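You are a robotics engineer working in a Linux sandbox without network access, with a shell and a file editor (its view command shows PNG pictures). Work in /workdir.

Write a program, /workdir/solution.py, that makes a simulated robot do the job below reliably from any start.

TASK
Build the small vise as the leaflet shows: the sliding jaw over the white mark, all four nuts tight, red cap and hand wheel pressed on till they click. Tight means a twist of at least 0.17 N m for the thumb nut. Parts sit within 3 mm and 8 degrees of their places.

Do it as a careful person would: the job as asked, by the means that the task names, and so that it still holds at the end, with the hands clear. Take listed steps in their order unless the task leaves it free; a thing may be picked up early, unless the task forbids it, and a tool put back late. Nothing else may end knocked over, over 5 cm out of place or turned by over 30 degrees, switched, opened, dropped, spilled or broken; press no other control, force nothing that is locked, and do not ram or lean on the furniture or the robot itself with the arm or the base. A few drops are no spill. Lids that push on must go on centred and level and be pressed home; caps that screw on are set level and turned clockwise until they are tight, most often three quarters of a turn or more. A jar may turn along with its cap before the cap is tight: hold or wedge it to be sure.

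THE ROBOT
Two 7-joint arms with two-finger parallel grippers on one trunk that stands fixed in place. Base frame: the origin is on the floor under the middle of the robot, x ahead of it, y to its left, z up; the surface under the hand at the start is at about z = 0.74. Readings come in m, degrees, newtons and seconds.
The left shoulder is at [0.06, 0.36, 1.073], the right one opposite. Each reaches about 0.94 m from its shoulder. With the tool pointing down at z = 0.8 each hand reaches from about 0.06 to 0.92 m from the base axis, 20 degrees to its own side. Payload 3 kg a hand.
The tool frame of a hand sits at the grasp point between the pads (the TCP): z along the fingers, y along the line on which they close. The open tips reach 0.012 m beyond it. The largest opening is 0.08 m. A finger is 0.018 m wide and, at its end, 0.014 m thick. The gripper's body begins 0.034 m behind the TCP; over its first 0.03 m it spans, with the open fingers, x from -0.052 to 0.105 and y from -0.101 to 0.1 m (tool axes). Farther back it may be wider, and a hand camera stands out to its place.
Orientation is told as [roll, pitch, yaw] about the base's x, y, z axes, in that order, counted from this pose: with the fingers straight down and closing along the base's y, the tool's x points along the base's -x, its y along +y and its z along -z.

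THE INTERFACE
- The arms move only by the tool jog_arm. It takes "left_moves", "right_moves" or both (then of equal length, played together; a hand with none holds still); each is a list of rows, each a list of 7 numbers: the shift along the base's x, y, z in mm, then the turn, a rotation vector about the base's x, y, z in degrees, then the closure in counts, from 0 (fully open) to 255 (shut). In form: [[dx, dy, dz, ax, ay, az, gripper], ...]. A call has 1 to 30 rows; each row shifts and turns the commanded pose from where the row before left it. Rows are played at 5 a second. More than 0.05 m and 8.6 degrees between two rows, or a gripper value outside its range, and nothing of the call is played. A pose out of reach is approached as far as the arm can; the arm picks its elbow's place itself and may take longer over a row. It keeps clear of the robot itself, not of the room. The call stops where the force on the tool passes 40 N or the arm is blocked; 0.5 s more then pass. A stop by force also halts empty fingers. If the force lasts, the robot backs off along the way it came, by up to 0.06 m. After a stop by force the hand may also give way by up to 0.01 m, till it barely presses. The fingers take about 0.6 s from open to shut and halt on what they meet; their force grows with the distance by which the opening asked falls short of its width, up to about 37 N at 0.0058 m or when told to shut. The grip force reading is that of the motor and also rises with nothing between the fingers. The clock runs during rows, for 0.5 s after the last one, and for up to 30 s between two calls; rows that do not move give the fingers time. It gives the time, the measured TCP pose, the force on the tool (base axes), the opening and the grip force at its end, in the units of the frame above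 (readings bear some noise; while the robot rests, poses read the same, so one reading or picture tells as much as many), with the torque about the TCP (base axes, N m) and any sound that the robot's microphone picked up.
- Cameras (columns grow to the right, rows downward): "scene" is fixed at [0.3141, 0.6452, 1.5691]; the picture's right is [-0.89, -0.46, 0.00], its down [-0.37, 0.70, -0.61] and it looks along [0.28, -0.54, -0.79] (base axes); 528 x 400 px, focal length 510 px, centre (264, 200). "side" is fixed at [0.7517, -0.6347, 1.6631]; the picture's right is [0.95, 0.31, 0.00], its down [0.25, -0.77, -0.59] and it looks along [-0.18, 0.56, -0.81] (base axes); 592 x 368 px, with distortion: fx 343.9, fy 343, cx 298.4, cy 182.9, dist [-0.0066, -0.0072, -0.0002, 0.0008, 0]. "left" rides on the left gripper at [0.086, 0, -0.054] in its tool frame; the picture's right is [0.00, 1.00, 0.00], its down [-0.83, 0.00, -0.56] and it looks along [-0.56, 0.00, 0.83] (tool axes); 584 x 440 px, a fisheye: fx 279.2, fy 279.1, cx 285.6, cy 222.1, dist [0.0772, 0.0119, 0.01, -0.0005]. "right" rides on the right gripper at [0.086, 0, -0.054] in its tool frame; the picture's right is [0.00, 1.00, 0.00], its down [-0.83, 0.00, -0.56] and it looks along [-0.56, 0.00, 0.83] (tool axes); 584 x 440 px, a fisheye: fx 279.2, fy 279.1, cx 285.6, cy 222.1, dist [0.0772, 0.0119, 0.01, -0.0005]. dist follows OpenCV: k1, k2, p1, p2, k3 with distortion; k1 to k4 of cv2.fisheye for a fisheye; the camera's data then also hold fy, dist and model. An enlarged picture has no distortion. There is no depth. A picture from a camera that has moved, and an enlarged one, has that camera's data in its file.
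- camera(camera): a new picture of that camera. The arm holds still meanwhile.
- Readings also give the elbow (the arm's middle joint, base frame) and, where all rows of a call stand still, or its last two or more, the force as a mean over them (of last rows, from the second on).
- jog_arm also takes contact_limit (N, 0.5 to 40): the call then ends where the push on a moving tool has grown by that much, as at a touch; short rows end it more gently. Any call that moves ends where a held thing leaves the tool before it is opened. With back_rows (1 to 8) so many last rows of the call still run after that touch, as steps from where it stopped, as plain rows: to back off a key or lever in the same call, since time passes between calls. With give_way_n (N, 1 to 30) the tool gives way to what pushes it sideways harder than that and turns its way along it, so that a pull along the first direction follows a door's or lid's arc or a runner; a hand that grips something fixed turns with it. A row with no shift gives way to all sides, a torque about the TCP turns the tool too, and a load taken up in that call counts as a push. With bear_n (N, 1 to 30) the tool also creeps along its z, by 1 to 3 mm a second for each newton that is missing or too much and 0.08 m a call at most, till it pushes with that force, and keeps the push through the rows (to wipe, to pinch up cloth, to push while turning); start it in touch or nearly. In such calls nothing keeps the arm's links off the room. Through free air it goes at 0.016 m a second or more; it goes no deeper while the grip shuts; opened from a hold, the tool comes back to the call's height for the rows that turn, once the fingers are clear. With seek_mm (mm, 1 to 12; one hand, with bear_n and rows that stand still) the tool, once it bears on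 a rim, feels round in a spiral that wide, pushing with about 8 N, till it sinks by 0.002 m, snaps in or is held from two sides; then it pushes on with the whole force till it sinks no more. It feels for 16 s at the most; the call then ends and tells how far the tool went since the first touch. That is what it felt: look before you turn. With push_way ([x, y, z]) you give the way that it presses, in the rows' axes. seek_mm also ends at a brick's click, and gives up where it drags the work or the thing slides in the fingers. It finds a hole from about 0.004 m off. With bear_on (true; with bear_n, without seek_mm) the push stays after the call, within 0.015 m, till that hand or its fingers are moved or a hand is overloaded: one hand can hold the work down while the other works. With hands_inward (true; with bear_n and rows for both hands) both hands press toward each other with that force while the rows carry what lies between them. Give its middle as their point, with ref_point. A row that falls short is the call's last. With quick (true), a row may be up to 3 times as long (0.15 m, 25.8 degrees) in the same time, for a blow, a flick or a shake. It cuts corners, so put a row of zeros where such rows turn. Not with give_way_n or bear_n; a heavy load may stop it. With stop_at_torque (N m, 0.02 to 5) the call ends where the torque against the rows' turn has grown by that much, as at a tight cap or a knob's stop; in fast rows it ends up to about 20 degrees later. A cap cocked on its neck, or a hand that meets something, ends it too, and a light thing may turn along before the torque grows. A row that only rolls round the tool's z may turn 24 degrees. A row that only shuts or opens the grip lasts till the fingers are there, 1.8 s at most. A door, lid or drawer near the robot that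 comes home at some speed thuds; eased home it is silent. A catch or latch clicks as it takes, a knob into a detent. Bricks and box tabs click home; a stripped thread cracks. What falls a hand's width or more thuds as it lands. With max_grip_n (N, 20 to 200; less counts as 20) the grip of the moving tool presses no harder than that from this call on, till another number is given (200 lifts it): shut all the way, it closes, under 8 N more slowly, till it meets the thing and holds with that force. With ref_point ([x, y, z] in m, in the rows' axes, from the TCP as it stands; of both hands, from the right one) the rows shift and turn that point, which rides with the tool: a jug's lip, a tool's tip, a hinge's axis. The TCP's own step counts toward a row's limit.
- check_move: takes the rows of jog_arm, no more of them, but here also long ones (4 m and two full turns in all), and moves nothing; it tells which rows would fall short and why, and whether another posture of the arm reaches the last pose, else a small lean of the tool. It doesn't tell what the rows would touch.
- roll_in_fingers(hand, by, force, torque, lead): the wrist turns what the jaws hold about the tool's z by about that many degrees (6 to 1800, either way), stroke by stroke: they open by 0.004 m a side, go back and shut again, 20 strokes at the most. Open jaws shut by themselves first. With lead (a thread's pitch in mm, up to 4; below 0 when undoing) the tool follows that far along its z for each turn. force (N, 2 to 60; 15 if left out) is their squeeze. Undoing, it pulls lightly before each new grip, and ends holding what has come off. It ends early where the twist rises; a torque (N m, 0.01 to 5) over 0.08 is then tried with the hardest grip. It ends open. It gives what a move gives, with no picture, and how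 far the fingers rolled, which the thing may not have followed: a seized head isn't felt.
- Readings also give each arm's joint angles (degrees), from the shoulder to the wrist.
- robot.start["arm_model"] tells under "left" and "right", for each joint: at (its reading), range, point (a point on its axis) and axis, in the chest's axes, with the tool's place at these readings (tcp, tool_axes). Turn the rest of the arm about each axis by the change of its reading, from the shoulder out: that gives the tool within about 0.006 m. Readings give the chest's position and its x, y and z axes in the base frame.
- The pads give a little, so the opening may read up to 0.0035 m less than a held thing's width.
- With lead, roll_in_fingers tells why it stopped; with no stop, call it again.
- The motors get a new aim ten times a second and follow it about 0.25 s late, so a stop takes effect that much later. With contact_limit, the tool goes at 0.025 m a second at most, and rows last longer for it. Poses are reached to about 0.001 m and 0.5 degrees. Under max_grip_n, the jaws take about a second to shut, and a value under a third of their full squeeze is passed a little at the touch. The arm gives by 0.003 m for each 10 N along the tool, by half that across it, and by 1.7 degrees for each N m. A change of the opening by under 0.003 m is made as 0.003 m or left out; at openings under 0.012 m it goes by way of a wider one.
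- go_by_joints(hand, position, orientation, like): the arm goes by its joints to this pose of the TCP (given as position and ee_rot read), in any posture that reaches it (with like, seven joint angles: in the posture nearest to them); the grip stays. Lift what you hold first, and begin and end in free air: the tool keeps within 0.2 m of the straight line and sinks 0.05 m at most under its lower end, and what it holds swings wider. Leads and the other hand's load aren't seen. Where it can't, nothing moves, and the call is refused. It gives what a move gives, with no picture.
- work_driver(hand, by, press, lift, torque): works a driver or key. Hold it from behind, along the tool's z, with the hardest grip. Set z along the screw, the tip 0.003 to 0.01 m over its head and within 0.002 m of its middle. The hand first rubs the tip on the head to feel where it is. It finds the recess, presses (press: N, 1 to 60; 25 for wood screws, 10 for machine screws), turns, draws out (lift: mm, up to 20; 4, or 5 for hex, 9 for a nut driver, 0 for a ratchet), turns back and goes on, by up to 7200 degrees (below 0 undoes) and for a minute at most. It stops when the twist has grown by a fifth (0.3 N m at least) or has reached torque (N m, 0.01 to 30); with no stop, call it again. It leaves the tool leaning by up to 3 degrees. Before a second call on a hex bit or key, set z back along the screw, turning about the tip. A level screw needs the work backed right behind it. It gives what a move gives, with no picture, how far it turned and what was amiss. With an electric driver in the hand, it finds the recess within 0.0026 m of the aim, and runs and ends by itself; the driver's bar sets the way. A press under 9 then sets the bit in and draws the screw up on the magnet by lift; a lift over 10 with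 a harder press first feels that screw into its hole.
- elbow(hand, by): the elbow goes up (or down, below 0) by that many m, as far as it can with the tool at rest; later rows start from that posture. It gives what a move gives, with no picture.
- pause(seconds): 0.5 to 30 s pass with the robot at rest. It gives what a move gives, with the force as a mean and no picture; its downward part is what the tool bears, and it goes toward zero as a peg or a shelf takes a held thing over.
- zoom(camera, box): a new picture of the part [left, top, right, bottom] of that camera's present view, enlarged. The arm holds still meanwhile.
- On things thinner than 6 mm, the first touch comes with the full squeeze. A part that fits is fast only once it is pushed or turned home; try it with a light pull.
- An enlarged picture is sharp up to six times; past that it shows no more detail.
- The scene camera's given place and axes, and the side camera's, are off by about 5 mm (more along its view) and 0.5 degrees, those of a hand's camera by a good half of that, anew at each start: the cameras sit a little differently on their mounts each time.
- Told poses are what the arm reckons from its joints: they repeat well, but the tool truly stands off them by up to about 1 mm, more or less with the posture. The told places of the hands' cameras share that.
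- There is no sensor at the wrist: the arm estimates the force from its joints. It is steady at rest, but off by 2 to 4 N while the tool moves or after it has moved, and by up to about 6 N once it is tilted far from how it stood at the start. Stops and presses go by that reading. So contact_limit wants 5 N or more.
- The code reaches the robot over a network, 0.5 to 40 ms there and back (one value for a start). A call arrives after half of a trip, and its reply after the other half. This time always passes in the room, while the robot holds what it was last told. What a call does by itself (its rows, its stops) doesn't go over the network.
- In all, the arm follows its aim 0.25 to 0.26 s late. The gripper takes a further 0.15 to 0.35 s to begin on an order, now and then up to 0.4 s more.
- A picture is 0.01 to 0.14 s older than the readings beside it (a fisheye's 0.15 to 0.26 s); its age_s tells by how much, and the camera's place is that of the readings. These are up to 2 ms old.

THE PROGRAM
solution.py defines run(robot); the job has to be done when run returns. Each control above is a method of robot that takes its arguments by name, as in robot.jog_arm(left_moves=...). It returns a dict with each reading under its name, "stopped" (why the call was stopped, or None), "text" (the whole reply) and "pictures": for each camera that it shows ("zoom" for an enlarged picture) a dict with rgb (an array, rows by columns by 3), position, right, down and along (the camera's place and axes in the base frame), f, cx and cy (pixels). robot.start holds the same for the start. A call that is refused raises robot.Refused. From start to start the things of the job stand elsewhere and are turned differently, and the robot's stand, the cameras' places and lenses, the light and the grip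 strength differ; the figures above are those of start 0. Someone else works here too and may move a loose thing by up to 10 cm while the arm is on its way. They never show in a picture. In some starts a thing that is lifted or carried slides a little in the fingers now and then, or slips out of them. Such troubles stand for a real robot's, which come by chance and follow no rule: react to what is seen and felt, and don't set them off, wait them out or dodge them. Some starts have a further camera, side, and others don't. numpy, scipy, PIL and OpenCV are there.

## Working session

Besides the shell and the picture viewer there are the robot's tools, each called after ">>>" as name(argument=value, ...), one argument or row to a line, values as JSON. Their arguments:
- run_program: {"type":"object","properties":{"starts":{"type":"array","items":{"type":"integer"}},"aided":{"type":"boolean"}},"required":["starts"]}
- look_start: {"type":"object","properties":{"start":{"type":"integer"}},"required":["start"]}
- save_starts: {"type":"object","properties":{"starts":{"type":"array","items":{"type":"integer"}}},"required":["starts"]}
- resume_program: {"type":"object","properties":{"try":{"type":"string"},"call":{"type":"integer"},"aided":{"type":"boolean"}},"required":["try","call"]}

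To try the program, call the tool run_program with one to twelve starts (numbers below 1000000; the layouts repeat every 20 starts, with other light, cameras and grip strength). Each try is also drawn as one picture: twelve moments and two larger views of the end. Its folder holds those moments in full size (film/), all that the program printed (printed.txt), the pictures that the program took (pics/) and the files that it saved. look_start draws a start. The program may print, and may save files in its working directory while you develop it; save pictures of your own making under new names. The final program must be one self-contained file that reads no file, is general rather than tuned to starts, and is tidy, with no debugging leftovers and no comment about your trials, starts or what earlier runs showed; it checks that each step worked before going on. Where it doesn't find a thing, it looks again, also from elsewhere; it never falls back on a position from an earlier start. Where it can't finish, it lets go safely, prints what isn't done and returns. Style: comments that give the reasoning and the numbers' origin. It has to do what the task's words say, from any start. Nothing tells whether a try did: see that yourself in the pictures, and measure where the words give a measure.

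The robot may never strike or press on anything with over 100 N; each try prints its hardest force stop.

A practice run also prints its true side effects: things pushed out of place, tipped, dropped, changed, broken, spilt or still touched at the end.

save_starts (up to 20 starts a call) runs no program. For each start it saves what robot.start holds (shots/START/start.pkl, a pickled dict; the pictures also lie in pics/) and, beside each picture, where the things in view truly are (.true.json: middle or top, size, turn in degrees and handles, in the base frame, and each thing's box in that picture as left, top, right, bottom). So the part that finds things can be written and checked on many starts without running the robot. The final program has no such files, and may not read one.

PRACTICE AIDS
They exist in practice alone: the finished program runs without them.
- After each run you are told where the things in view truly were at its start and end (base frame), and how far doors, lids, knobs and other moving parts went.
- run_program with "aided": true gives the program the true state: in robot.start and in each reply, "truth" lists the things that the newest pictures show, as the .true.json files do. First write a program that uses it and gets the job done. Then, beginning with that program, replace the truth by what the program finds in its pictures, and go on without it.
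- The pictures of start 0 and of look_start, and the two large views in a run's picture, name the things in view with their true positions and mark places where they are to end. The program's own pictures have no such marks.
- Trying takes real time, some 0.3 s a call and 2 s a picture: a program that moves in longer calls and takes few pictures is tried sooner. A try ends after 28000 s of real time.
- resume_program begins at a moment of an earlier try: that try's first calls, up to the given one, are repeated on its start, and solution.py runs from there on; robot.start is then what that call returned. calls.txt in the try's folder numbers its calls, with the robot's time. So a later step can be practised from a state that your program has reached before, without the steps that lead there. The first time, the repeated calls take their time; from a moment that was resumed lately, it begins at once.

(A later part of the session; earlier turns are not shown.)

```bash
cd /workdir && cat src/70_job*
```

```text
# ---------------------------------------------------------------------------------------------
# The job.
# ---------------------------------------------------------------------------------------------

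LOOKOUTS = np.array([PARKED, (420, 150, 1080), (640, 330, 1060)])      # from here a camera overlooks half the table
ELSEWHERE = [((0, 0, 0), 0), ((40, -70, -40), 20), ((-10, 70, -30), -20)]      # their shift and yaw on further looks
TOUCH = 8.0          # N; the force reading wanders by up to 4 N while the arm moves
TIGHT = 0.25         # N m; half as much again as the task asks, since the reading is an estimate
SLIPPED = "it has slipped from the fingers"
PATIENCE = 12        # so many troubles with one step, and the job is given up


class Trouble(Exception):
    """Something is not as expected. The hands are then freed, and the table is looked over anew."""


def demand(condition, trouble):
    if not condition:
        raise Trouble(trouble)


class Job:
    def __init__(self, robot):
        self.robot, self.scene, self.arms = robot, Scene(), [Arm(robot, "left"), Arm(robot, "right")]
        self.planner = Planner(self.scene, self.arms)
        self.move = None                                               # the one whose part is in a hand
        self.fresh = False                                             # whether the scene is up to date

    @property
    def steps(self):
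        """Those that are still to be done."""
        return STEPS[len(self.scene.built):]

    # --- getting about ---

    def route(self, arm, start, goal, move=None):
        """Goals that lead up, round the shoulder and down again, on the lowest way that is clear."""
        shapes = [(hand_shape(round(arm.opening if move is None else move.width)), np.eye(4))]
        shapes += [(move.thing.shape, inv(move.hold))] if move else []
        # Things may have been moved since they were seen; none is higher than the saddle on its board (82).
        floor = TABLE + (95 if norm((goal - start)[:2, 3]) > 60 else 20)
        best, widest = [goal], -np.inf
        for height, inset in sorted(grid(np.arange(0, 280, 35), (0, 100)), key=sum):
            ends = [moved(pose, max(floor + height - min(place(pose @ inner, shape.tips)[:, 2].min() for shape, inner in shapes), 0) * Z)
                    for pose in (start, goal)]
            way = [ends[0], *arm.arc(*[arm.drawn_in(pose, inset) for pose in ends]), ends[1]]
            poses = np.array(arm.path(way[0], way[1:]))
            clear = min(np.min(self.scene.room(shape, poses @ inner, [move and move.thing], 25)) for shape, inner in shapes)
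            clear -= 25 * np.isinf(arm.strain(poses)).any()
            if clear > widest + 1:
                best, widest = way + [goal], clear
            if clear >= 20:
                break
        log('  route', arm.side, round(float(widest), 1), height, inset) if widest < 20 else 0  #DEBUG
        return best

    def travel(self, arm, goal):
        for other in self.arms:
            if other is not arm:
                self.park(other)
        arm.go(*self.route(arm, arm.aim, goal, self.move))
        if "out of reach" in arm.text:
            self.planner.barred.append((arm, goal[:3, 3]))
        demand(not arm.stopped, "the arm was stopped on its way" if self.move is None or arm.holds else SLIPPED)

    def park(self, arm):
        goal = tool_down(PARKED * (1, arm.sign, 1), 0)
        if norm(goal - arm.pose) > 5:
            arm.go(*(self.route(arm, arm.aim, goal) if self.scene.chart else [goal]))
        if arm.twisted and arm.pose[2, 3] > goal[2, 3] - 120:
            arm.untwist(goal)

    # --- looking ---

    def survey(self, count):
        """Finds everything anew, in pictures from three places over each half of the table."""
        views, (offset, yaw) = [], ELSEWHERE[count % len(ELSEWHERE)]
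        for arm in self.arms:
            self.park(arm)
        for arm in self.arms:
            arm.grip(OPEN)
            if arm.camera is CAMERA:
                arm.calibrate()
            for at in LOOKOUTS + offset:
                arm.go(tool_down(at * (1, arm.sign, 1), yaw * arm.sign))
                views += arm.overlook()
            arm.go(tool_down(PARKED * (1, arm.sign, 1), 0))
        self.scene.update(views, self.steps)
        debug_survey(self, views)  #DEBUG
        demand(self.scene.bed, "the bed is not in sight")

    def inspect(self, arm, thing, yaw):
        """Takes a close look at a loose part, and a second from elsewhere unless it plainly rests as usual."""
        scene, kind, views, share = self.scene, thing.kind, [], 0
        others, pose = scene.solids(thing), thing.pose
        for stages in (1, 3):
            goal = self.planner.viewpoint(arm, thing, yaw, views)
            if goal is None:
                break
            self.travel(arm, goal)
            arm.grip(OPEN)
            views.append(arm.look(place(thing.pose, thing.shape.corners)[:, None] + 20 * sphere(8)))
            found = [fit(thing.shape, guess, views, others, 3, (2, 2, 2, 4, 4, 6)) for guess in (thing.pose, pose)[:len(views)]]
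            for stage in range(stages):
                if stage < 2 or max(map(second, found)) < 1.3 * kind.enough:
                    found.append(locate(kind, thing.middle, views, others, stage, (16, 16, 4)))
            pose, share = max(found, key=lambda match: match[1] * (
                match[1] > 0 and scene.has_room(Thing(thing.shape, match[0]), scene.bed + scene.built, set(others) & set(scene.loose))))
            rest = settled(kind, pose, scene.level(place(pose, thing.shape.middle)))
            debug_inspect(self, arm, views[-1], thing, pose, share)  #DEBUG
            if rest is not None and angle(rest[:3, :3] @ kind.ups[0], Z) < 1 and share > 1.3 * kind.enough:
                break
        demand(share > 0.9 * kind.enough, "it is no longer where it was seen")
        # Pictures tell little about distance; the ground that the part rests on tells the rest.
        if rest is not None:
            pose, _ = fit(thing.shape, rest, views, others, 3, (4, 4, 0.3, 0.3, 0.3, 5))
        log('   settled', rest is not None, ps(pose))  #DEBUG
        thing.pose = unspun(kind, pose)

    def follow_vise(self, view, others):
        """Brings the vise's pose up to date; it is loose on the table. Tells whether it showed."""
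        vise, now = self.scene.vise(*others), self.scene.bed[0].pose
        guesses = search(vise, [flat(now) @ frame(turn(a * Z)) for a in range(-4, 5, 2)], [view],
                         grid(*[np.arange(-12, 13, 2)] * 2, [0]), 2, 2)
        found = [fit(vise, guess, [view], others, 3, (4, 4, 1, 0.3, 0.3, 2)) for guess in [flat(now), *guesses]]
        pose, share = found[0] if found[0][1] > 0.85 * max(map(second, found)) else max(found, key=second)
        log('   vise', ps(inv(now) @ pose), [round(f[1], 2) for f in found], 'z', round(pose[2, 3], 1))  #DEBUG
        if share > 0.3:
            self.scene.move_vise(pose)
        return share > 0.3

    def sight(self, move, step, first=False):
        """Measures in one picture how the part lies in the hand and where its seat is."""
        arm, thing, scene = move.arm, move.thing, self.scene
        seat, way = step.target(scene)
        around = place(seat, thing.shape.middle) + 30 * way * (1, 1, 0) + grid((-45, 45), (-45, 45), [0]) @ scene.bed[0].pose[:3, :3].T
        view = arm.look(np.r_[place(arm.aim @ inv(move.hold), thing.shape.corners), place(seat, thing.shape.corners), around])
        demand(arm.holds, SLIPPED)
        # Between flat pads a part can only slide along them and turn about the line on which they close.
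        thing.pose = arm.pose @ inv(move.hold)
        prior = thing.pose  #DEBUG
        firm = fit(thing.shape, thing.pose, [view], (), 2, (1.5, 0.5, 1, 1, 2, 1), arm.pose)
        slid = [fit(thing.shape, pose, [view], (), 3, (3, 0.5, 3, 1, 6, 1), arm.pose)
                for pose in search(thing.shape, [arm.pose @ frame(turn(a * Y)) @ inv(move.hold) for a in range(-20, 21, 4)],
                                   [view], grid(np.arange(-12, 13), [0], np.arange(-3, 16)) @ arm.pose[:3, :3].T, 1.5, 3)]
        pose, share = firm if firm[1] > thing.kind.doubt * max(map(second, slid)) else max(slid, key=second)
        log('   in hand', ps(inv(arm.pose) @ pose @ move.hold), round(firm[1], 2), [round(f[1], 2) for f in slid])  #DEBUG
        thing.pose, move.hold = pose, inv(pose) @ arm.pose
        shown = (first or step.kind is not WHEEL) and self.follow_vise(view, [thing])
        host = step.host_in(scene)
        if host.kind is not BED:
            before = host.pose  #DEBUG
            host.pose, _ = fit(host.shape, host.pose, [view], scene.solids(host), 2.5, (2, 2, 0.4, 0.3, 0.3, 2))
            log('   host', ps(inv(before) @ host.pose), round(_, 2))  #DEBUG
        debug_shot(view, [(thing.shape, thing.pose, ()), (scene.vise(), scene.bed[0].pose, [thing])], 'sight', kind=thing.kind.name, prior=prior)  #DEBUG
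        demand(shown or not first, "the vise is no longer where it was seen")

    def check(self, arm, thing, step):
        """Looks whether the part has come to rest in its seat."""
        thing.pose = step.target(self.scene)[0]
        view = arm.look(place(thing.pose, thing.shape.corners)[:, None] + 30 * sphere(8))
        self.follow_vise(view, [thing])
        thing.pose, sits = step.judge(self.scene, view, self.scene.solids(thing))
        debug_shot(view, [(thing.shape, thing.pose, self.scene.solids(thing)), (self.scene.vise(), self.scene.bed[0].pose, [thing])], 'check', kind=thing.kind.name)  #DEBUG
        return sits

    # --- handling ---

    def take(self, move):
        """From over the part, goes in with the fingers as wide as there is room for, and grips it."""
        arm = move.arm
        openings = np.minimum(move.width + np.array([16, 12, 8, SPREAD]), OPEN)
        rooms = [self.scene.room(hand_shape(opening), move.pick[None], [move.thing], 2.5)[0][0] for opening in openings]
        self.travel(arm, move.pick @ shift(z=-HOVER))
        arm.grip(openings[np.argmax(rooms + openings / 50)])
        arm.go(move.pick, step=6, contact_limit=TOUCH + 2)
        arm.rest()
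        self.move, met = move, norm((arm.pose - move.pick)[:3, 3]) > 3
        if not met:
            arm.grip(0)
            arm.rest()
        st(arm, '  gripped', move.pick)  #DEBUG
        if not arm.holds or move.final and not move.width - 4 < arm.gap < move.width + 2:
            self.planner.avoided.append(move.pick)
            raise Trouble("the fingers met something" if met else "the fingers did not close on it as planned")
        missed = frame(None, unplace(move.pick, arm.pose[:3, 3]) * (1, 0, 1))      # the pads centre it across
        move.hold, move.put = move.hold @ missed, move.put @ missed
        move.width = move.width if move.final else np.ceil(arm.gap + 1)

    def lift(self, arm):
        """Tells whether what the hand holds comes up freely; no part weighs more than 5 N."""
        return arm.go(moved(arm.aim, 25 * Z), step=6, contact_limit=TOUCH + 6)

    def let_go(self, spread):
        """Opens the fingers a little and draws them off, to where the camera has a good view."""
        move, self.move = self.move, None
        arm = move.arm
        move.thing.pose = arm.pose @ inv(move.hold) if arm.holds else move.thing.pose
        arm.grip(min(move.width + spread, OPEN) if arm.opening == 0 else arm.opening)
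        arm.go(arm.aim @ shift(z=-16), step=4)
        arm.go(arm.aim @ shift(z=16 - HOVER), step=20)
        arm.grip(OPEN)

    def set_down(self, move):
        """Puts the part down at move.put, to be taken anew."""
        arm, thing, kind = move.arm, move.thing, move.thing.kind
        put = move.put @ inv(move.hold)
        level = self.scene.level(place(put, thing.shape.middle))
        goal = moved(move.put, max(level + 0.5 - place(put, thing.shape.tips)[:, 2].min(), 0) * Z)
        self.travel(arm, moved(goal, RISE * Z))
        arm.go(goal, step=3, contact_limit=TOUCH)
        st(arm, '  set down', goal)  #DEBUG
        demand(arm.holds, SLIPPED)
        demand(arm.pose[2, 3] < goal[2, 3] + 14, "something lies where it was to be put down")
        self.let_go(12)
        rest = settled(kind, thing.pose, level, 28)
        thing.pose = unspun(kind, thing.pose if rest is None else rest)

    def install(self, move, step):
        """Lines the part up with its seat and puts it in. It may slide in the fingers, so each try begins with a look."""
        arm, scene = move.arm, self.scene
        move.hold = inv(step.target(scene, step.short)[0]) @ move.put   # told from the twin that matches the seat

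        def tool(back):
            return step.target(scene, back)[0] @ move.hold

        if step.kind is WHEEL:
            # On its way in it hides the vise, so that is seen from where the keep lies between wheel and camera.
            self.travel(arm, tool(40 * tool(0)[:3, 0] @ step.target(scene)[1] - 45) @ shift(z=-115))
            self.sight(move, step, first=True)
        self.travel(arm, moved(tool(step.depth + 12), (RISE - 12) * Z))
        self.sight(move, step, first=step.kind is not WHEEL)
        for _ in range(5):
            room = scene.room(hand_shape(move.width), tool(step.short)[None], [move.thing])[0][0]
            demand(room > -2.5 and np.isfinite(arm.strain([tool(step.short)])), "it has shifted too far in the fingers")
            if arm.go(tool(step.depth + 12), tool(step.depth + 3), step=5, contact_limit=TOUCH + 2):
                self.sight(move, step)
                arm.go(tool(step.depth + 1.5), step=1)
                arm.rest()
                st(arm, '  lined up', tool(step.depth + 1.5))  #DEBUG
                if self.insert(arm, step, tool(step.short)):
                    return
            way = step.target(scene)[1]
            back = min((tool(step.depth + 12) - arm.aim)[:3, 3] @ way, -10)
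            free = arm.go(moved(arm.aim, back * way), step=4, contact_limit=TOUCH + 6) or "out of reach" in arm.text
            demand(free, "it sticks" if arm.holds else SLIPPED)
            self.sight(move, step)
        self.planner.avoided.append(move.put)
        raise Trouble("it does not go in")

    def insert(self, arm, step, goal):
        """Eases the part in till the tool is at goal, feeling for the way if need be. Tells whether it went in."""
        seat, way = step.target(self.scene)
        arm.heard = ""

        def advance():
            """Goes on till the part touches. Gives what is left of its way."""
            arm.go(moved(goal, 3 * way), step=2, contact_limit=TOUCH)
            arm.rest()
            st(arm, '  advanced', goal)  #DEBUG
            demand(arm.holds, SLIPPED)
            return (goal - arm.pose)[:3, 3] @ way

        left = advance()
        if left > 2.5 or step.kind is NUT:
            arm.play([arm.aim] * 5, bear_n=TOUCH + 2 * (step.kind is not NUT), seek_mm=3, push_way=way.tolist())
            if step.kind is NUT:
                return self.catch(arm, seat)
            left = advance()
        return left < max(2.5, (step.depth - step.short) / 3) and (step.kind not in (CAP, WHEEL) or self.press(arm, way))

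    def catch(self, arm, seat):
        """Turns the nut into the start of its thread. Tells whether it then holds against a light pull."""
        arm.rest()
        st(arm, '  sought', seat)  #DEBUG
        axis = shift(*seat[:3, 3])
        arm.play([axis @ frame(turn(-a * Z)) @ inv(axis) @ arm.aim for a in range(0, 50, 6)], bear_n=4)
        arm.rest()
        start = arm.pose
        arm.go(moved(start, 6 * Z), step=2)
        arm.wait()
        st(arm, '  pulled', start)  #DEBUG
        return arm.holds and arm.pose[2, 3] < start[2, 3] + 1.5

    def press(self, arm, way):
        """Presses in steps of 2 mm (some 4 N each) till the click is heard. Tells whether it was."""
        start = arm.aim  #DEBUG
        for by in [2] * 9 + [15]:          # where the bed slides away first, its mass holds against a brisk push
            if arm.clicked or abs(arm.force @ way) > 30:
                break
            arm.go(moved(arm.aim, by * way), step=by)
            arm.wait()
            st(arm, '  press', start)  #DEBUG
        arm.go(moved(arm.aim, ((arm.pose - arm.aim)[:3, 3] @ way - abs(arm.force @ way) / 8) * way), step=2)
        return arm.clicked

    def tighten(self, move, step):
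        """Runs the nut down its M6 thread (pitch 1) till the twist has been felt twice."""
        arm, left, felt = move.arm, step.short, 0
        at = np.r_[move.thing.middle[:2], step.target(self.scene)[0][2, 3] + 16.5]
        # The strokes turn by some 150 degrees, so they begin 90 before the middle of the last joint's range.
        seated = tool_down(at, heading(at - arm.shoulder) - 45 * arm.sign + 90)
        arm.grip(move.width + 12)
        arm.rest()
        for _ in range(8):
            arm.go(moved(seated, max(left, 0) * Z), step=8.3)
            left -= arm.roll(by=min(360 * max(left, 0) + 180, 1080), force=15, torque=TIGHT, lead=float(left > 0)) / 360
            st(arm, f'  rolled {left:.1f}', seated)  #DEBUG
            demand("nothing" not in arm.text, "it is not between the fingers")
            if "twist" in arm.text or left < 0:
                # The light grip may slip over a tight nut unfelt, so the hardest one goes on over a flute or two.
                left, felt = 0, felt + ("twist" in arm.text)
                arm.go(seated, step=8.3)
                arm.grip(0)
                arm.play([arm.aim @ frame(turn(a * Z)) for a in range(3, 70, 3)], stop_at_torque=1.3 * TIGHT)
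                st(arm, f'  twisted {bool(arm.stopped)}', seated)  #DEBUG
                felt += "torque" in str(arm.stopped)
                arm.grip(move.width + 12)
            if felt > 1:
                break
        demand(felt, "it does not get tight")

    # --- the steps ---

    def choose(self, step):
        """Picks the part for a step and takes a close look at it. Gives the arm that looked, and the part."""
        things = [thing for thing in self.scene.loose if thing.kind is step.kind]
        demand(things, "it is not in sight")
        things = [thing for thing in things if step.miss(self.scene, thing) < 8] or things
        move = self.planner.plan(things, step)
        thing = move.thing if move else things[0]
        arm = move.arm if move else min(self.arms, key=lambda arm: arm.radius(thing.middle))
        if arm.twisted:
            self.park(arm)
        self.inspect(arm, thing, yaw_of(move.pick[:3, :3] @ DOWN) if move else 0)
        return arm, thing

    def make_room(self, thing, step):
        """Gives a move that brings a cramped part into the open, or else takes one of its neighbours away."""
        planner = self.planner
        if np.isfinite(planner.fitting(step, [thing])[0]).any():
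            near = [other for other in self.scene.loose if other is not thing and thing.distance(other.skin()).min() < 60]
            near.sort(key=lambda other: planner.table(thing.kind, thing.pose, True, [thing, other])[0].min())
            for other in [thing, *near]:
                move = planner.grab(other)
                if move and other is not thing:
                    self.inspect(move.arm, other, yaw_of(move.pick[:3, :3] @ DOWN))
                    move = planner.grab(other)
                if move:
                    return move
        planner.barred.clear()
        raise Trouble("no hand can bring it to its seat")

    def build(self, step):
        """Brings one part to its seat, by way of other rests if need be, and gives it."""
        fastened = step.kind in (NUT, CAP, WHEEL)                      # the twist or the click shows that these are in
        for _ in range(6):
            arm, thing = self.choose(step)
            placed = step.miss(self.scene, thing) < 8                  # an earlier try may have got it that far
            if placed and not fastened and self.check(arm, thing, step):
                return thing
            move = self.planner.plan([thing], step) or self.make_room(thing, step)
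            debug_move(move)  #DEBUG
            self.take(move)
            if not self.lift(move.arm):
                demand(move.arm.holds, SLIPPED)
                demand(placed and step.kind is NUT, "it does not come up")
            elif move.final:
                self.install(move, step)
                thing.pose = step.target(self.scene)[0]
            else:
                self.set_down(move)
                continue
            if step.kind is NUT:
                self.tighten(move, step)
            self.let_go(step.spread + 5 * (step.kind is not SPINDLE))
            thing.pose = step.target(self.scene)[0]
            if fastened or self.check(move.arm, thing, step):
                return thing
        raise Trouble("it does not come to sit in its place")

    def align(self):
        """Fitting the last parts may have pushed the sliding jaw off the mark; it is led back by its cap."""
        scene = self.scene
        riders = {thing: step for thing, step in zip(scene.built, STEPS) if {step.kind, step.host} & {SADDLE, SLIDING_JAW}}
        saddle, jaw, cap, _ = riders
        for _ in range(4):
            move = self.planner.plan([cap], riders[cap])
            demand(move and move.final, "no hand can get at the cap")
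            arm = move.arm
            self.travel(arm, self.planner.viewpoint(arm, jaw, yaw_of(move.pick[:3, :3] @ DOWN), []))
            view = arm.look(place(jaw.pose, jaw.shape.corners)[:, None] + 50 * sphere(8))
            demand(self.follow_vise(view, list(riders)), "the vise is no longer where it was seen")
            pose, share = max((fit(jaw.shape, jaw.pose @ shift(x), [view], scene.solids(jaw), 2, (2, 1, 0.4, 0.3, 0.3, 2))
                               for x in range(-6, 7, 2)), key=second)
            demand(share > jaw.kind.enough, "it is not in sight")
            along, mark = scene.bed[0].pose[:3, 0], riders[saddle].target(scene)[0]
            off = (pose - mark)[:3, 3] @ along
            log('   align', round(off, 2), round(share, 2), ps(inv(mark) @ pose))  #DEBUG
            debug_shot(view, [(jaw.shape, pose, scene.solids(jaw)), (scene.vise(*riders), scene.bed[0].pose, list(riders))], 'align', kind='jaw')  #DEBUG
            if abs(off) < 1.2:                                         # the task allows 3
                return
            for thing, step in riders.items():
                thing.pose = moved(mark, off * along) if thing is saddle else step.target(scene)[0]
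            move.pick = moved(move.pick, (cap.pose - move.pick @ inv(move.hold))[:3, 3])
            self.take(move)
            goal = moved(arm.aim, -off * along)
            for _ in range(2):                                         # the arm gives under the jaw's friction
                arm.go(goal, step=1)
                arm.rest()
            st(arm, '  led', goal)  #DEBUG
            self.let_go(10)
        raise Trouble("it does not stay over the mark")

    def slide_bed(self):
        """Drags the bed by a side wall till a hand can get at every seat."""
        for _ in range(3):
            move = self.planner.drag(self.steps)
            if move is None:
                return
            debug_move(move)  #DEBUG
            self.take(move)
            move.arm.go(move.put, step=8)
            st(move.arm, '  dragged', move.put)  #DEBUG
            move.thing = copy(move.thing)                              # where it has got to is for the survey to tell
            self.let_go(10)
            self.survey(0)

    def free_hands(self):
        """A part that is still held goes back to where it was taken from."""
        move = self.move
        if move:
            arm = move.arm
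            if arm.holds and move.thing.kind is not BED and norm(arm.pose - move.pick) > 8 and self.lift(arm):
                arm.go(*self.route(arm, arm.aim, moved(move.pick, RISE * Z), move), step=20)
                arm.go(moved(arm.aim, (move.pick - arm.aim)[2, 3] * Z), step=3, contact_limit=TOUCH)
            self.let_go(8)
        for arm in self.arms:
            if arm.pose[2, 3] < TABLE + 80:
                arm.go(arm.aim @ shift(z=-40), step=8)
            self.park(arm)

    def finish(self):
        """Takes the steps in their order; after a trouble it looks anew and tries again. Tells whether all is done."""
        scene, troubles = self.scene, 0
        while troubles < PATIENCE:
            name = self.steps[0].kind.name if self.steps else SLIDING_JAW.name
            log('STEP', len(scene.built), name, 'call', self.robot.n, 'real', round(_tm.time() - self.robot.t0), 'sim', round(self.robot.time))  #DEBUG
            debug_state(self)  #DEBUG
            try:
                if not self.fresh:
                    self.free_hands()
                    self.survey(troubles)
                    self.slide_bed()
                if not self.steps:
                    self.align()
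                    return True
                thing = self.build(self.steps[0])
                scene.loose.remove(thing)
                scene.built.append(thing)
                self.planner.barred.clear()
                troubles, self.fresh = 0, thing.kind is not WHEEL      # the push on the wheel may slide the vise
            except (Trouble, self.robot.Refused) as trouble:
                print(f"{name}: {trouble}")
                log('TROUBLE', name, trouble, 'call', self.robot.n)  #DEBUG
                troubles, self.fresh = troubles + 1, False
        return False


def run(robot):
    robot = Spy(robot)  #DEBUG
    job = Job(robot)
    debug_begin(job)  #DEBUG
    done = job.finish()
    job.free_hands()
    undone = [step.kind.name for step in job.steps] or ["the sliding jaw's place over the mark"]
    print("The vise is built." if done else "Not done: " + ", ".join(undone))
    log('END', done, 'real', round(_tm.time() - robot.t0), 'sim', round(robot.time))  #DEBUG
```

```bash
cd /workdir && cat src/00_head* src/40_arm* src/50_scene*
```

```text
"""Builds the small vise in the order of its leaflet.

Every thing is found by fitting a model of its edges to pictures of the hand cameras.
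"""
from copy import copy
from dataclasses import dataclass, field, replace
from functools import cached_property, lru_cache
from operator import itemgetter

import cv2
import numpy as np
from numpy.linalg import inv, norm
from scipy.spatial.transform import Rotation
# ---------------------------------------------------------------------------------------------
# The arms.
# ---------------------------------------------------------------------------------------------

DOWN = np.diag([-1.0, 1.0, -1.0])      # the tool's axes at roll, pitch and yaw 0
CAMERA = frame(turn(-34.17 * Y) @ turn(90 * Z), (86, 0, -54))     # in the tool frame, as the task tells it
OPEN = 80.0


def tool_down(at, yaw):
    return frame(turn(yaw * Z) @ DOWN, at)


class Arm:
    """One arm with its gripper and camera. Rows count from the commanded pose, so that is kept as aim."""

    def __init__(self, robot, side):
        self.robot, self.side, self.sign = robot, side, 1 if side == "left" else -1
        self.chain = {name: np.array(value, float) for name, value in robot.start["arm_model"][side].items()}
        self.chest = frame(np.array(robot.start["chest axes"]).T, 1000 * np.array(robot.start["chest position"]))
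        self.shoulder = place(self.chest, 1000 * self.chain["point"][0])
        self.lens = robot.start["pictures"][side]
        self.camera, self.grey, self.heard = CAMERA, np.ones(3), ""
        self.read(robot.start)
        self.aim, self.opening, self.settled = self.pose, self.gap, True

    def read(self, reply):
        def value(name):
            return np.array(reply[f"{self.side}_{name}"], float)

        rot = Rotation.from_euler("xyz", value("ee_rot"), degrees=True).as_matrix() @ DOWN
        self.pose = frame(rot, 1000 * value("position"))
        self.gap, self.force, self.torque = 1000 * float(value("finger_gap")), value("wrist_force"), value("wrist_torque")
        self.joints, self.text = value("joint angles"), reply.get("text", "")
        self.stopped = reply.get("stopped") or "out of reach" in self.text
        self.heard += "".join(line for line in self.text.splitlines() if line.startswith("heard"))

    @property
    def holds(self):
        return self.opening == 0 and self.gap > 4 and "left the tool" not in self.text

    @property
    def twisted(self):
        return abs(self.joints[2]) > 60

    @property
    def clicked(self):
        return "snap" in self.heard or "click" in self.heard

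    # --- poses and paths ---

    def wrist(self, poses):
        """The last joint's angle, which follows the tool's yaw from the arm's plane, and that plane's heading."""
        plane = heading(poses[..., :3, 3] - self.shoulder)
        return wrap(self.sign * (yaw_of(poses[..., :3, :3] @ DOWN) - plane) + 45) - 45, plane

    def radius(self, points):
        return norm((points - self.shoulder)[..., :2], axis=-1)

    def _split(self, pose):
        """A pose as place, lean and yaw; the yaw is counted the way that the last joint can turn."""
        wrist, plane = self.wrist(pose)
        if pose is self.aim:                   # by a twist of the elbow the hand can get round past that joint's end
            wrist = self.joints[6] + wrap(wrist - self.joints[6])
        return np.r_[pose[:3, 3], turn_of(swing(-Z, pose[:3, 2])), plane + self.sign * wrist]

    def strain(self, poses):
        """How far elbow and forearm must twist for each pose (degrees); infinite where it is out of reach.

        Damped least squares on the robot's own arm model, with every joint 4 degrees short of its ends."""
        chain, goals = self.chain, inv(self.chest) @ np.array(poses)
        low, high = (chain["range"] + (4, -4)).T
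        wrists, planes = self.wrist(np.array(poses))
        joints = np.c_[-self.sign * planes, np.tile([10, 0, 125, 0, 50], (len(goals), 1)), wrists].clip(low, high)
        loose = np.ones_like(joints)
        for _ in range(24):
            rot, at, axes, points = np.tile(np.eye(3), (len(goals), 1, 1)), np.zeros((len(goals), 3)), [], []
            for k in range(7):
                axes.append(rot @ unit(chain["axis"][k]))
                points.append(rot @ chain["point"][k] + at)
                step = turn(axes[k] * (joints[:, k:k + 1] - chain["at"][k]))
                rot, at = step @ rot, np.einsum("nij,nj->ni", step, at - points[k]) + points[k]
            tcp = rot @ chain["tcp"] + at
            miss = np.c_[3 * (goals[:, :3, 3] / 1000 - tcp),            # 1 m counts as 3 radians
                         np.radians(turn_of(goals[:, :3, :3] @ chain["tool_axes"] @ rot.transpose(0, 2, 1)))]
            slopes = np.stack([np.c_[3 * np.cross(a, tcp - p), a] for a, p in zip(axes, points)], 2) * loose[:, None]
            pull = np.linalg.solve(slopes @ slopes.transpose(0, 2, 1) + 0.002 * np.eye(6), miss[..., None])
            wanted = joints + np.degrees(slopes.transpose(0, 2, 1) @ pull)[..., 0].clip(-20, 20)
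            joints = wanted.clip(low, high)
            loose = np.where(wanted == joints, 1, 0.1)
        reached = (norm(miss, axis=1) < 0.004) & (np.abs(wrists + 45) < 158)
        return np.where(reached, np.abs(joints[:, 2]) + 0.3 * np.abs(joints[:, 4]), np.inf)

    def path(self, start, goals, step=40.0):
        """Poses for rows from start through the goals. The hand turns the way that its last joint allows."""
        poses = []
        for goal in goals:
            a, b = self._split(start), self._split(goal)
            turning = norm(b[3:6] - a[3:6]) + abs(b[6] - a[6])
            count = int(np.ceil(max(norm(b[:3] - a[:3]) / step, turning / min(8.3, step), 1e-6)))
            for s in a + np.arange(1, count + 1)[:, None] / count * (b - a):
                poses.append(frame(turn(s[3:6]) @ turn(s[6] * Z) @ DOWN, s[:3]))
            start = goal
        return poses

    def arc(self, start, goal):
        """Poses from start to goal that lead round the shoulder, since the hand can't come near it."""
        poses = np.array([start, *self.path(start, [goal], 25)])
        radii = self.radius(poses[:, :3, 3])
        outward = unit((poses[:, :3, 3] - self.shoulder) * (1, 1, 0))
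        return moved(poses, np.maximum(min(radii[0], radii[-1], 420) - radii, 0)[:, None] * outward)

    def drawn_in(self, pose, by):
        """The pose that much nearer to the shoulder, if it is far enough out for that."""
        return moved(pose, -np.clip(self.radius(pose[:3, 3]) - 420, 0, by) * unit((pose[:3, 3] - self.shoulder) * (1, 1, 0)))

    def _rows(self, poses):
        grip = float(np.clip(255 * (1 - self.opening / OPEN), 0, 255))
        return [[*(b[:3, 3] - a[:3, 3]).tolist(), *turn_of(b[:3, :3] @ a[:3, :3].T).tolist(), grip]
                for a, b in zip([self.aim] + poses, poses)]

    # --- moving ---

    def play(self, poses, **options):
        """Plays rows through the poses. False if the robot stopped them."""
        for k in range(0, len(poses), 30):
            self.read(self.robot.jog_arm(**{f"{self.side}_moves": self._rows(poses[k:k + 30])}, **options))
            self.settled = False
            self.aim = poses[k:k + 30][-1]
            if self.stopped or "bear_n" in options:
                self.aim = self.pose
            if self.stopped:
                return False
        return True

    def go(self, *goals, step=40.0, **options):
        return self.play(self.path(self.aim, goals, step), **options)

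    def wait(self):
        """The arm lags by 0.25 s and a picture by as much again."""
        self.read(self.robot.pause(seconds=0.5))

    def rest(self):
        """Lets the arm settle. Counting on from where it truly stands makes up for what it fell short."""
        if not self.settled:
            self.wait()
            self.aim, self.settled = self.pose, True

    def grip(self, opening, **options):
        self.opening = opening
        self.play([self.aim], **options)

    def roll(self, **options):
        """Gives the degrees that the fingers rolled."""
        self.read(self.robot.roll_in_fingers(hand=self.side, **options))
        self.aim, self.opening, self.settled = self.pose, self.gap, False
        return abs(float(self.text.split("fingers rolled:")[1].split()[0]))

    def untwist(self, goal):
        """Goes to goal with the elbow back over the forearm; once swung aside, it stays so and costs reach."""
        wrist, plane = self.wrist(goal)
        try:
            self.read(self.robot.go_by_joints(
                hand=self.side, position=(goal[:3, 3] / 1000).tolist(),
                orientation=Rotation.from_matrix(goal[:3, :3] @ DOWN).as_euler("xyz", degrees=True).tolist(),
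                like=[float(-self.sign * plane), -20, 0, 143, 0, 55, float(wrist)]))
            self.aim, self.settled = self.pose, False
        except self.robot.Refused:
            pass
        log('  untwist', self.twisted, self.text.split('joint angles')[1 + (self.sign < 0)][:60])  #DEBUG

    # --- looking ---

    def _zoom(self, box):
        reply = self.robot.zoom(camera=self.side, box=[int(v) for v in box])
        return View(reply["pictures"]["zoom"], self.pose @ self.camera, self.pose, self.gap, self.grey)

    def overlook(self):
        """Six enlarged pictures that cover the fisheye's view above the fingers."""
        self.rest()
        columns = self.lens["rgb"].shape[1] // 2 + np.array([-165, 0, 165])
        return [self._zoom(np.r_[middle - 90, middle + 90]) for middle in grid(columns, (90, 250))]

    def look(self, points):
        """An enlarged picture of the part of the fisheye's view that holds these points."""
        self.rest()
        local = unplace(self.pose @ self.camera, np.reshape(points, (-1, 3)))
        theta = np.arccos(unit(local)[:, 2:])
        bent = theta * np.polyval([*self.lens["dist"][::-1], 1], theta ** 2)
        size = np.array(self.lens["rgb"].shape[1::-1])
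        uv = np.clip(unit(local[:, :2]) * bent * self.lens["f"] + (self.lens["cx"], self.lens["cy"]), 0, size)
        half = np.maximum(np.ptp(uv, axis=0) / 2, size[0] / 12)       # it is sharp up to six times
        middle = np.clip((uv.min(0) + uv.max(0)) / 2, half, size - half)
        return self._zoom(np.r_[middle - half, middle + half])

    def calibrate(self):
        """Finds how the camera truly sits (some mm and 0.3 degrees off) from where it sees the fingers."""
        lines = finger_edges(self.gap)
        view = self.look(place(self.pose, grid((-15, 15), (-50, 50), (-20, 15))))
        view.tool = None
        guesses = [moved(self.pose, by) for by in grid(*[np.arange(-12, 13, 3.0)] * 3)]
        fits = [fit(lines, pose, [view], reach=2, slack=(4, 4, 4, 0.5, 0.5, 0.5), pivot=view.pose)
                for pose in search(lines, guesses, [view], grid(*[(-1, 0, 1)] * 3), 1.2, 5)]
        pose, share = max(fits, key=second)
        self.camera = inv(pose) @ view.pose
        self.grey = view.rgb[-90:-20, 100:-100].mean((0, 1))       # the hand's body serves as a grey card
        return share
# ---------------------------------------------------------------------------------------------
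# Finding the things on the table.
# ---------------------------------------------------------------------------------------------

SIDES = [Z, -Z, X, -X, Y, -Y]
HALF_TURN = [np.eye(4), frame(turn(180 * Z))]
SPINS = [frame(turn(a * Z)) for a in range(0, 360, 15)]


@dataclass(eq=False)
class Kind:
    name: str
    shape: Shape
    material: str
    plan: tuple                  # its length and width from above
    ups: list                    # its own directions that can point up when it rests; the usual one first
    twins: list = field(default_factory=lambda: [np.eye(4)])      # turns that leave it the same
    count: int = 1
    usual: int = 1               # how many of ups are searched first
    enough: float = 0.42         # the share of matching edges that shows it is there; bare ground gives under 0.3
    doubt: float = 0.85          # an expected pose is given up if it matches less well than so much of another

    def resting(self, up, yaw, at):
        """Its pose when it rests with its middle over the point at."""
        rot = turn(yaw * Z) @ swing(up, Z)
        return frame(rot, at - rot @ self.shape.middle * (1, 1, 0) - Z * (self.shape.skin @ up).min())

    def attitudes(self, stage):
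        """Rotations to search: as it usually rests, then leaning or on other sides, then any."""
        step = np.clip(np.degrees(5 / self.shape.radius), 2, 14)
        if self.twins is SPINS:
            ups = [self.ups, [turn(a * X) @ Z for a in np.arange(step, 180, step)], []][stage]
        else:
            leaning = [turn(lean * turn(a * Z) @ X) @ self.ups[0] for lean in (12, 24, 35) for a in range(0, 360, 45)]
            ups = [self.ups[:self.usual], self.ups[self.usual:] + leaning, sphere(70)][stage] if stage == 0 or self.ups[1:] else []
        return [turn(yaw * Z) @ swing(up, Z) for up in ups
                for yaw in np.arange(0, 360, 360 if self.twins is SPINS and abs(up[2]) == 1 else step * (1 + stage / 2))]


BED = Kind("bed", bed_shape(), "blue", (200, 84), [Z])
JAW_BOARD = Kind("jaw board", board_shape(115, 125), "wood", (230, 250), [Z], HALF_TURN, enough=0.3)
FITTINGS_BOARD = Kind("fittings board", board_shape(85, 125), "wood", (170, 250), [Z], HALF_TURN, enough=0.3)
SPINDLE = Kind("spindle", spindle_shape(), "grey", (210, 12), [Y], SPINS, enough=0.26, doubt=0.6)
FIXED_JAW = Kind("fixed jaw", jaw_shape(-16, 26, (-STUD_Y, STUD_Y), 3.6), "grey", (80, 40), SIDES)
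SLIDING_JAW = Kind("sliding jaw", jaw_shape(-22, 28, (0,), 6.5), "grey", (80, 46), SIDES)
KEEP = Kind("keep", keep_shape(), "grey", (80, 32), [Z, X, Y],
            [twin @ over for twin in HALF_TURN for over in (np.eye(4), frame(turn(180 * X), (0, 0, 14)))])
SADDLE = Kind("saddle", saddle_shape(), "brass", (40, 28), [Z, X, -X, Y, -Y], HALF_TURN)
FACE = Kind("face", face_shape(), "copper", (52, 14), [Z, X, -X], [np.eye(4), frame(turn(180 * X), (0, 0, 24))], 2, 3)
NUT = Kind("nut", nut_shape(), "brass", (22, 22), [Z, unit(np.array([0, 5, 4.6])), Y, -Z], SPINS, 4, enough=0.33)
CAP = Kind("cap", cap_shape(), "red", (20, 20), [Z, Y, -Z], SPINS)
WHEEL = Kind("wheel", wheel_shape(), "grey", (50, 20), [Y, -Z, unit(np.array([0, 12, 15.7]))], SPINS)
PARTS = [SPINDLE, FIXED_JAW, SLIDING_JAW, KEEP, SADDLE, FACE, NUT, CAP, WHEEL]


@dataclass(eq=False)
class Thing:
    shape: Shape
    pose: np.ndarray
    kind: Kind = None

    @property
    def middle(self):
        return place(self.pose, self.shape.middle)

    def distance(self, points):
        return self.shape.distance(unplace(self.pose, points))

    def skin(self):
        return place(self.pose, self.shape.skin)


def settled(kind, pose, level, lean=6.0):
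    """The pose put exactly at rest on ground at that level, if it leans less than that from it; else None."""
    pose, middle = unspun(kind, pose), place(pose, kind.shape.middle)
< truncated lines 296-297 >
...rot, up) for rot in rots for up in kind.ups), key=lambda pair: angle(pair[0] @ pair[1], Z))
    rest = kind.resting(up, yaw_of(rot @ swing(up, Z).T), np.r_[middle[:2], level])
    return rest if angle(rot @ up, Z) < lean and abs(place(rest, kind.shape.middle)[2] - middle[2]) < lean / 2 else None


def flat(pose):
    return frame(turn(yaw_of(pose) * Z), (*pose[:2, 3], TABLE))


def unspun(kind, pose):
    """Round things are spun so that their y points most upward; their x is level then."""
    return pose @ frame(turn((heading(pose[2]) - 90) * Z)) if kind.twins is SPINS else pose


def best_views(views, middle, radius, count=4):
    """The views that show that spot best, one for each place of a camera."""
    ring = middle + radius * sphere(20)
    ranked = sorted(((view.shows(ring).mean() ** 2 * view.scale(middle) * unit(view.eye - middle)[2], k)
                     for k, view in enumerate(views)), reverse=True)
    chosen = []
    for worth, k in ranked:
        if worth > 0.15 * ranked[0][0] and (radius > 80 or all(norm(views[k].eye - v.eye) > 20 for v in chosen)):
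            chosen.append(views[k])
    return chosen[:count + 2 * (radius > 80)]


def hue_share(kind, pose, views, others):
    """How much of what the views should show of the thing has its colour. Where metal glares or mirrors,
    it looks grey or like wood, so these count half."""
    middle = kind.shape.middle
    points = place(pose, middle + 0.8 * (kind.shape.skin[::len(kind.shape.skin) // 100 + 1] - middle))
    labels = np.concatenate([view.materials(points[view.shows(points, others)]) for view in views])
    worth = np.array([1.0 if name == kind.material else 0.5 * (name in ("grey", "wood")) for name in MATERIALS])
    return worth[labels].sum() / (len(labels) + 1)


def locate(kind, middle, views, others, stage, span=(12, 12, 12), shape=None):
    """Searches round middle for a thing of that kind. Gives its pose and how well it matches (0 to 1)."""
    shape = shape or kind.shape
    poses = [frame(rot, middle - rot @ shape.middle) for rot in kind.attitudes(stage)]
    if not (poses and views):
        return None, 0.0
    views = [view.around(middle, shape.radius + max(span) + 5) for view in views]
    step = 2 + min(shape.radius / 50, 2)
    shifts = grid(*[step * np.arange(-(s // step), s // step + 1) for s in span])
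    slack = (8, 8, 6, 10, 10, 10) if kind.ups[1:] else (10, 10, 1.5, 0.3, 0.3, 5)
    found = [fit(shape, pose, views, others, 1.6 * step, slack) for pose in search(shape, poses, views, shifts, step, 4, kind.twins)]
    return max(((unspun(kind, pose), share * min(1.0, 0.4 + hue_share(kind, pose, views, others)))
                for pose, share in found), key=second)


class Chart:
    """The views laid over each other on level planes: which share of them shows which material where."""

    CELL = 4.0
    XS, YS = np.arange(150, 1050, CELL), np.arange(-850, 750, CELL)       # all that the arms can reach

    def __init__(self, views):
        self.views, self.top = views, None
        green = self.shares([TABLE + 3])[TABLE + 3]["table"]
        solid = cv2.morphologyEx(np.uint8(green > 0.5), cv2.MORPH_OPEN, np.ones((7, 7)))
        self.top = cv2.fillConvexPoly(0 * solid, cv2.convexHull(cv2.findNonZero(solid)), 1)
        self.hidden = (self.top > 0) & (green == 0)

    def _homography(self, view, z):
        """From a cell's column and row on the plane at height z to the view's pixels."""
        cells = np.array([[0, self.CELL, self.XS[0]], [self.CELL, 0, self.YS[0]], [0, 0, z], [0, 0, 1]])
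        return np.array([[view.f, 0, view.centre[0]], [0, view.f, view.centre[1]], Z]) @ inv(view.pose)[:3] @ cells

    def shares(self, heights, known=None):
        """For each height and material, its share. Given known things, all that shows them or lies beyond
        the table's top is left out, so that it casts no ghosts on the other planes."""
        counts = np.zeros((len(heights), len(MATERIALS), len(self.XS), len(self.YS)), np.uint8)
        for view in self.views:
            labels = view.labels
            if known is not None:
                labels = labels * cv2.warpPerspective(self.top, self._homography(view, TABLE), labels.shape[::-1])
                _, patches, sizes, _ = cv2.connectedComponentsWithStats(np.uint8(labels == MATERIALS.index("brass")))
                cloth = sizes[:, cv2.CC_STAT_AREA] > 4000 * (view.f / (view.eye[2] - TABLE)) ** 2    # twice the saddle
                labels[cloth[patches] & (patches > 0)] = 0
                for thing in known:
                    covered = view.covered(thing.shape, thing.pose, 1 + thing.shape.radius / 25) > 0
                    if thing.kind in (JAW_BOARD, FITTINGS_BOARD):      # bare board is just more ground
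                        labels[covered & (labels == MATERIALS.index("wood"))] = MATERIALS.index("table")
                    elif thing.kind and thing.kind.material in ("blue", "grey"):    # a fitting may have fallen on it
                        labels[covered & ~np.isin(labels, FITTINGS)] = 0
                    else:
                        labels[covered] = 0
            for k, z in enumerate(heights):
                counts[k] += cv2.warpPerspective(labels, self._homography(view, z), (len(self.YS), len(self.XS)),
                                                 flags=cv2.INTER_NEAREST | cv2.WARP_INVERSE_MAP) == np.c_[:len(MATERIALS)][..., None]
        return {z: dict(zip(HUES, np.float32(count[1:]) / np.maximum(count[1:].sum(0, dtype=np.uint8), 2)))
                for z, count in zip(heights, counts)}

    def at(self, layer, points):
        return sample(np.float32(layer), (points[..., 1::-1] - (self.YS[0], self.XS[0])) / self.CELL)

    def spots(self, layers, plan, count, least=0.2):
        """Where an oblong of that plan is fullest and its rim emptiest: points and the oblong's yaws."""
        reach = int(norm(plan) / 2 / self.CELL) + 4
        cells = grid(*[self.CELL * np.arange(-reach, reach + 1)] * 2, [0])
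        best, which = np.zeros(self.top.shape, np.float32), np.zeros((*self.top.shape, 2))
        for yaw in np.arange(0, 180, 180 if plan[0] == plan[1] else max(2, 1000 / max(plan))):
            out = (np.abs(cells @ turn(yaw * Z))[:, :2] - np.array(plan) / 2).max(1).reshape(2 * reach + 1, -1)
            inside, rim = out <= 0, (out > 4) & (out < 13)
            for z, layer in layers.items():
                match = cv2.filter2D(layer, -1, np.float32(inside / inside.sum() - 0.7 * rim / rim.sum()))
                which[match > best] = z, yaw
                best = np.maximum(best, match)
        found = []
        while len(found) < count and best.max() > least:
            i, j = np.unravel_index(best.argmax(), best.shape)
            found.append((np.array([self.XS[i], self.YS[j], which[i, j, 0]]), which[i, j, 1]))
            cv2.circle(best, (int(j), int(i)), int((max(plan) / 4 + 10) / self.CELL), 0, -1)
        return found


class Scene:
    """What is known of the table: its things, the leaflet and the heaps of cloth."""

    def __init__(self):
        self.bed, self.built, self.loose, self.boards, self.cradles, self.leaflet = [], [], [], [], [], []
        self.chart = self.heights = None

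    def solids(self, *without):
        return [thing for thing in self.bed + self.built + self.loose + self.boards + self.cradles if thing not in without]

    def vise(self, *without):
        """The bed with all that is built on it, as one shape in the bed's frame."""
        return Group([(thing.shape, inv(self.bed[0].pose) @ thing.pose)
                      for thing in self.bed + self.built if thing not in without])

    def move_vise(self, pose):
        change = pose @ inv(self.bed[0].pose)
        for thing in self.bed + self.built:
            thing.pose = change @ thing.pose

    def level(self, point):
        """The height of the ground under that point."""
        above = np.r_[point[:2], TABLE + BOARD / 2][None]
        return TABLE + BOARD * any(board.distance(above) < 0 for board in self.boards)

    def room(self, shape, poses, without=(), most=5.0):
        """How far the shape is, at each of the poses, from anything hard (up to most), and how high over cloth."""
        tips, inverse = place_each(poses, shape.tips), inv(poses)
        room = np.minimum(tips[..., 2].min(1) - TABLE, most)
        for thing in self.solids(*without) + self.leaflet:
            near = shape.distance(place_each(inverse, thing.middle[None])[:, 0]) < thing.shape.radius + most
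            near = np.flatnonzero(near & (room > -3))
            skin = thing.skin()
            for rows in np.array_split(near, len(near) // 20 + 1) if len(near) else ():
                room[rows] = np.minimum(room[rows], thing.distance(tips[rows]).min(1))
                if thing not in self.boards + self.leaflet:            # these are flat, so the tips meet them first
                    room[rows] = np.minimum(room[rows], shape.distance(place_each(inverse[rows], skin)).min(1))
        heaps = self.chart.at(self.heights, tips)
        return room, np.where(heaps > 0, tips[..., 2] - TABLE - heaps, 25).min(1)

    def update(self, views, steps):
        """Finds everything anew. Large things first, since they hide the rest."""
        self.chart = chart = Chart(views)
        shares = chart.shares(TABLE + np.arange(3, 170, 20))
        self.heights = self._heaps(shares)
        self.leaflet = [Thing(leaflet_shape(), frame(turn((wrap(2 * yaw) / 2) * Z), at) @ frame(turn(27 * Y), -85 * X))
                        for at, yaw in chart.spots({TABLE: np.float32(chart.hidden & (shares[TABLE + 3]["wood"] < 0.5))},
                                                   (170, 420), 1, 0.5)]
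        # Things are also looked for where they were last seen, and the next step's part in its seat.
        hints = self.boards + self.loose
        hints += [Thing(step.kind.shape, step.target(self)[0], step.kind) for step in steps[:1] if self.bed]
        self.boards, self.loose = [], []
        self.boards = self._find([JAW_BOARD, FITTINGS_BOARD], [TABLE + BOARD / 2], [], hints)
        for board in self.boards:
            board.pose = flat(board.pose)
        for bed in self._find([BED], [TABLE + 30], self.boards, [], self.vise() if self.bed else None):
            self.bed = self.bed or [bed]
            self.move_vise(bed.pose)
        wanted = [kind for kind in PARTS for _ in range(kind.count - sum(thing.kind is kind for thing in self.built))]
        self.loose = self._find(wanted, TABLE + np.arange(8, 100 if self.built else 50, 11), self.solids(), hints)
        self.cradles = self.cradles or [Thing(cradle_shape(), thing.pose) for thing in self.loose if thing.kind is SPINDLE]
        chart.views = []                                               # they take much memory

    def _heaps(self, shares):
        """Heights of the large blue or yellow things: as high as no view sees the table through them."""
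        cloth = {z: share["denim"] + share["brass"] for z, share in shares.items()}
        patches = cv2.morphologyEx(np.uint8((cloth[TABLE + 3] > 0.6) & self.chart.hidden), cv2.MORPH_CLOSE, np.ones((3, 3)))
        _, patches, sizes, _ = cv2.connectedComponentsWithStats(cv2.morphologyEx(patches, cv2.MORPH_OPEN, np.ones((4, 4))))
        inside = (patches > 0) & (sizes[patches, cv2.CC_STAT_AREA] * Chart.CELL ** 2 > 5000)
        heights = np.zeros(inside.shape, np.float32)
        for z in list(cloth)[1:]:
            heights[inside] = z - TABLE
            inside &= cloth[z] > 0.8
        return heights

    def _find(self, wanted, heights, others, hints, shape=None):
        """Finds things of the wanted kinds. The best matches are taken first and explain their spots."""
        chart, found, wanted = self.chart, [], list(wanted)
        for stage in range(3):
            for _ in range(3):
                known, before = others + found, len(wanted)
                shares = chart.shares(heights, known + self.leaflet)
                matches = [(*self._match(kind, at, known, stage, shape), kind) for kind in dict.fromkeys(wanted)
                           for at, _ in chart.spots(self._layers(kind, shares), kind.plan,
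                                                    wanted.count(kind) + (4 if kind.material == "grey" else 2) // (1 + stage))]
                matches += [(*self._rematch(hint, known), hint.kind) for hint in hints if hint.kind in wanted]
                for pose, share, kind in sorted(matches, key=lambda match: -match[1] / match[2].enough):
                    thing = Thing(kind.shape, pose, kind)
                    thing.share = share, stage  #DEBUG
                    if kind in wanted and share > kind.enough * (1.25, 1.1, 1)[stage] and self.has_room(thing, others, found):
                        found.append(thing)
                        wanted.remove(kind)
                if not wanted:
                    return found
                if len(wanted) == before:
                    break
        return found

    def has_room(self, thing, others, found):
        """A true match lies neither in the ground nor in something else, though a stud may pass through it."""
        return (thing.middle[2] > TABLE + 3 and all(other.distance(thing.middle[None]) > 0 for other in [*found, *self.boards])
                and all(np.mean(other.distance(thing.skin()) < -2) < 0.2 for other in [*others, *found]))

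    def _layers(self, kind, shares):
        """Where the kind's material shows, away from the cloth, with the glare and mirrored wood on it."""
        clear = cv2.dilate(self.heights, np.ones((5, 5))) == 0
        doubtful = [name for name in ("grey", "wood") if name != kind.material and kind.shape.radius < 60]
        return {z: clear * (share[kind.material] + sum(share[name] for name in doubtful) * np.minimum(
            0.8, 0.3 + 4 * share[kind.material])) for z, share in shares.items()}

    def _match(self, kind, at, known, stage, shape):
        span = np.r_[[6 + min(max(kind.plan) / 6, 14) + 8 * (kind.material == "wood")] * 2, 12 + kind.shape.radius / 8 if kind.ups[1:] or kind is SPINDLE else 0]
        if not span[2]:
            at = np.r_[at[:2], TABLE + (shape or kind.shape).middle[2]]
        elif kind is SADDLE:
            at = at + 12 * Z                                           # its bronze body is the lower half
        return locate(kind, at, best_views(self.chart.views, at, kind.shape.radius), known, stage, span, shape)

    def _rematch(self, hint, known):
        views = best_views(self.chart.views, hint.middle, hint.shape.radius)
        if not views:
            return None, 0.0
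        slack = (3, 3, 3, 3, 3, 3) if hint.kind.ups[1:] else (3, 3, 1, 0.3, 0.3, 1)
        pose, share = fit(hint.shape, hint.pose, [view.around(hint.middle, hint.shape.radius + 10) for view in views], known, 4, slack)
        return unspun(hint.kind, pose), share * min(1.0, 0.4 + hue_share(hint.kind, pose, views, known))
```

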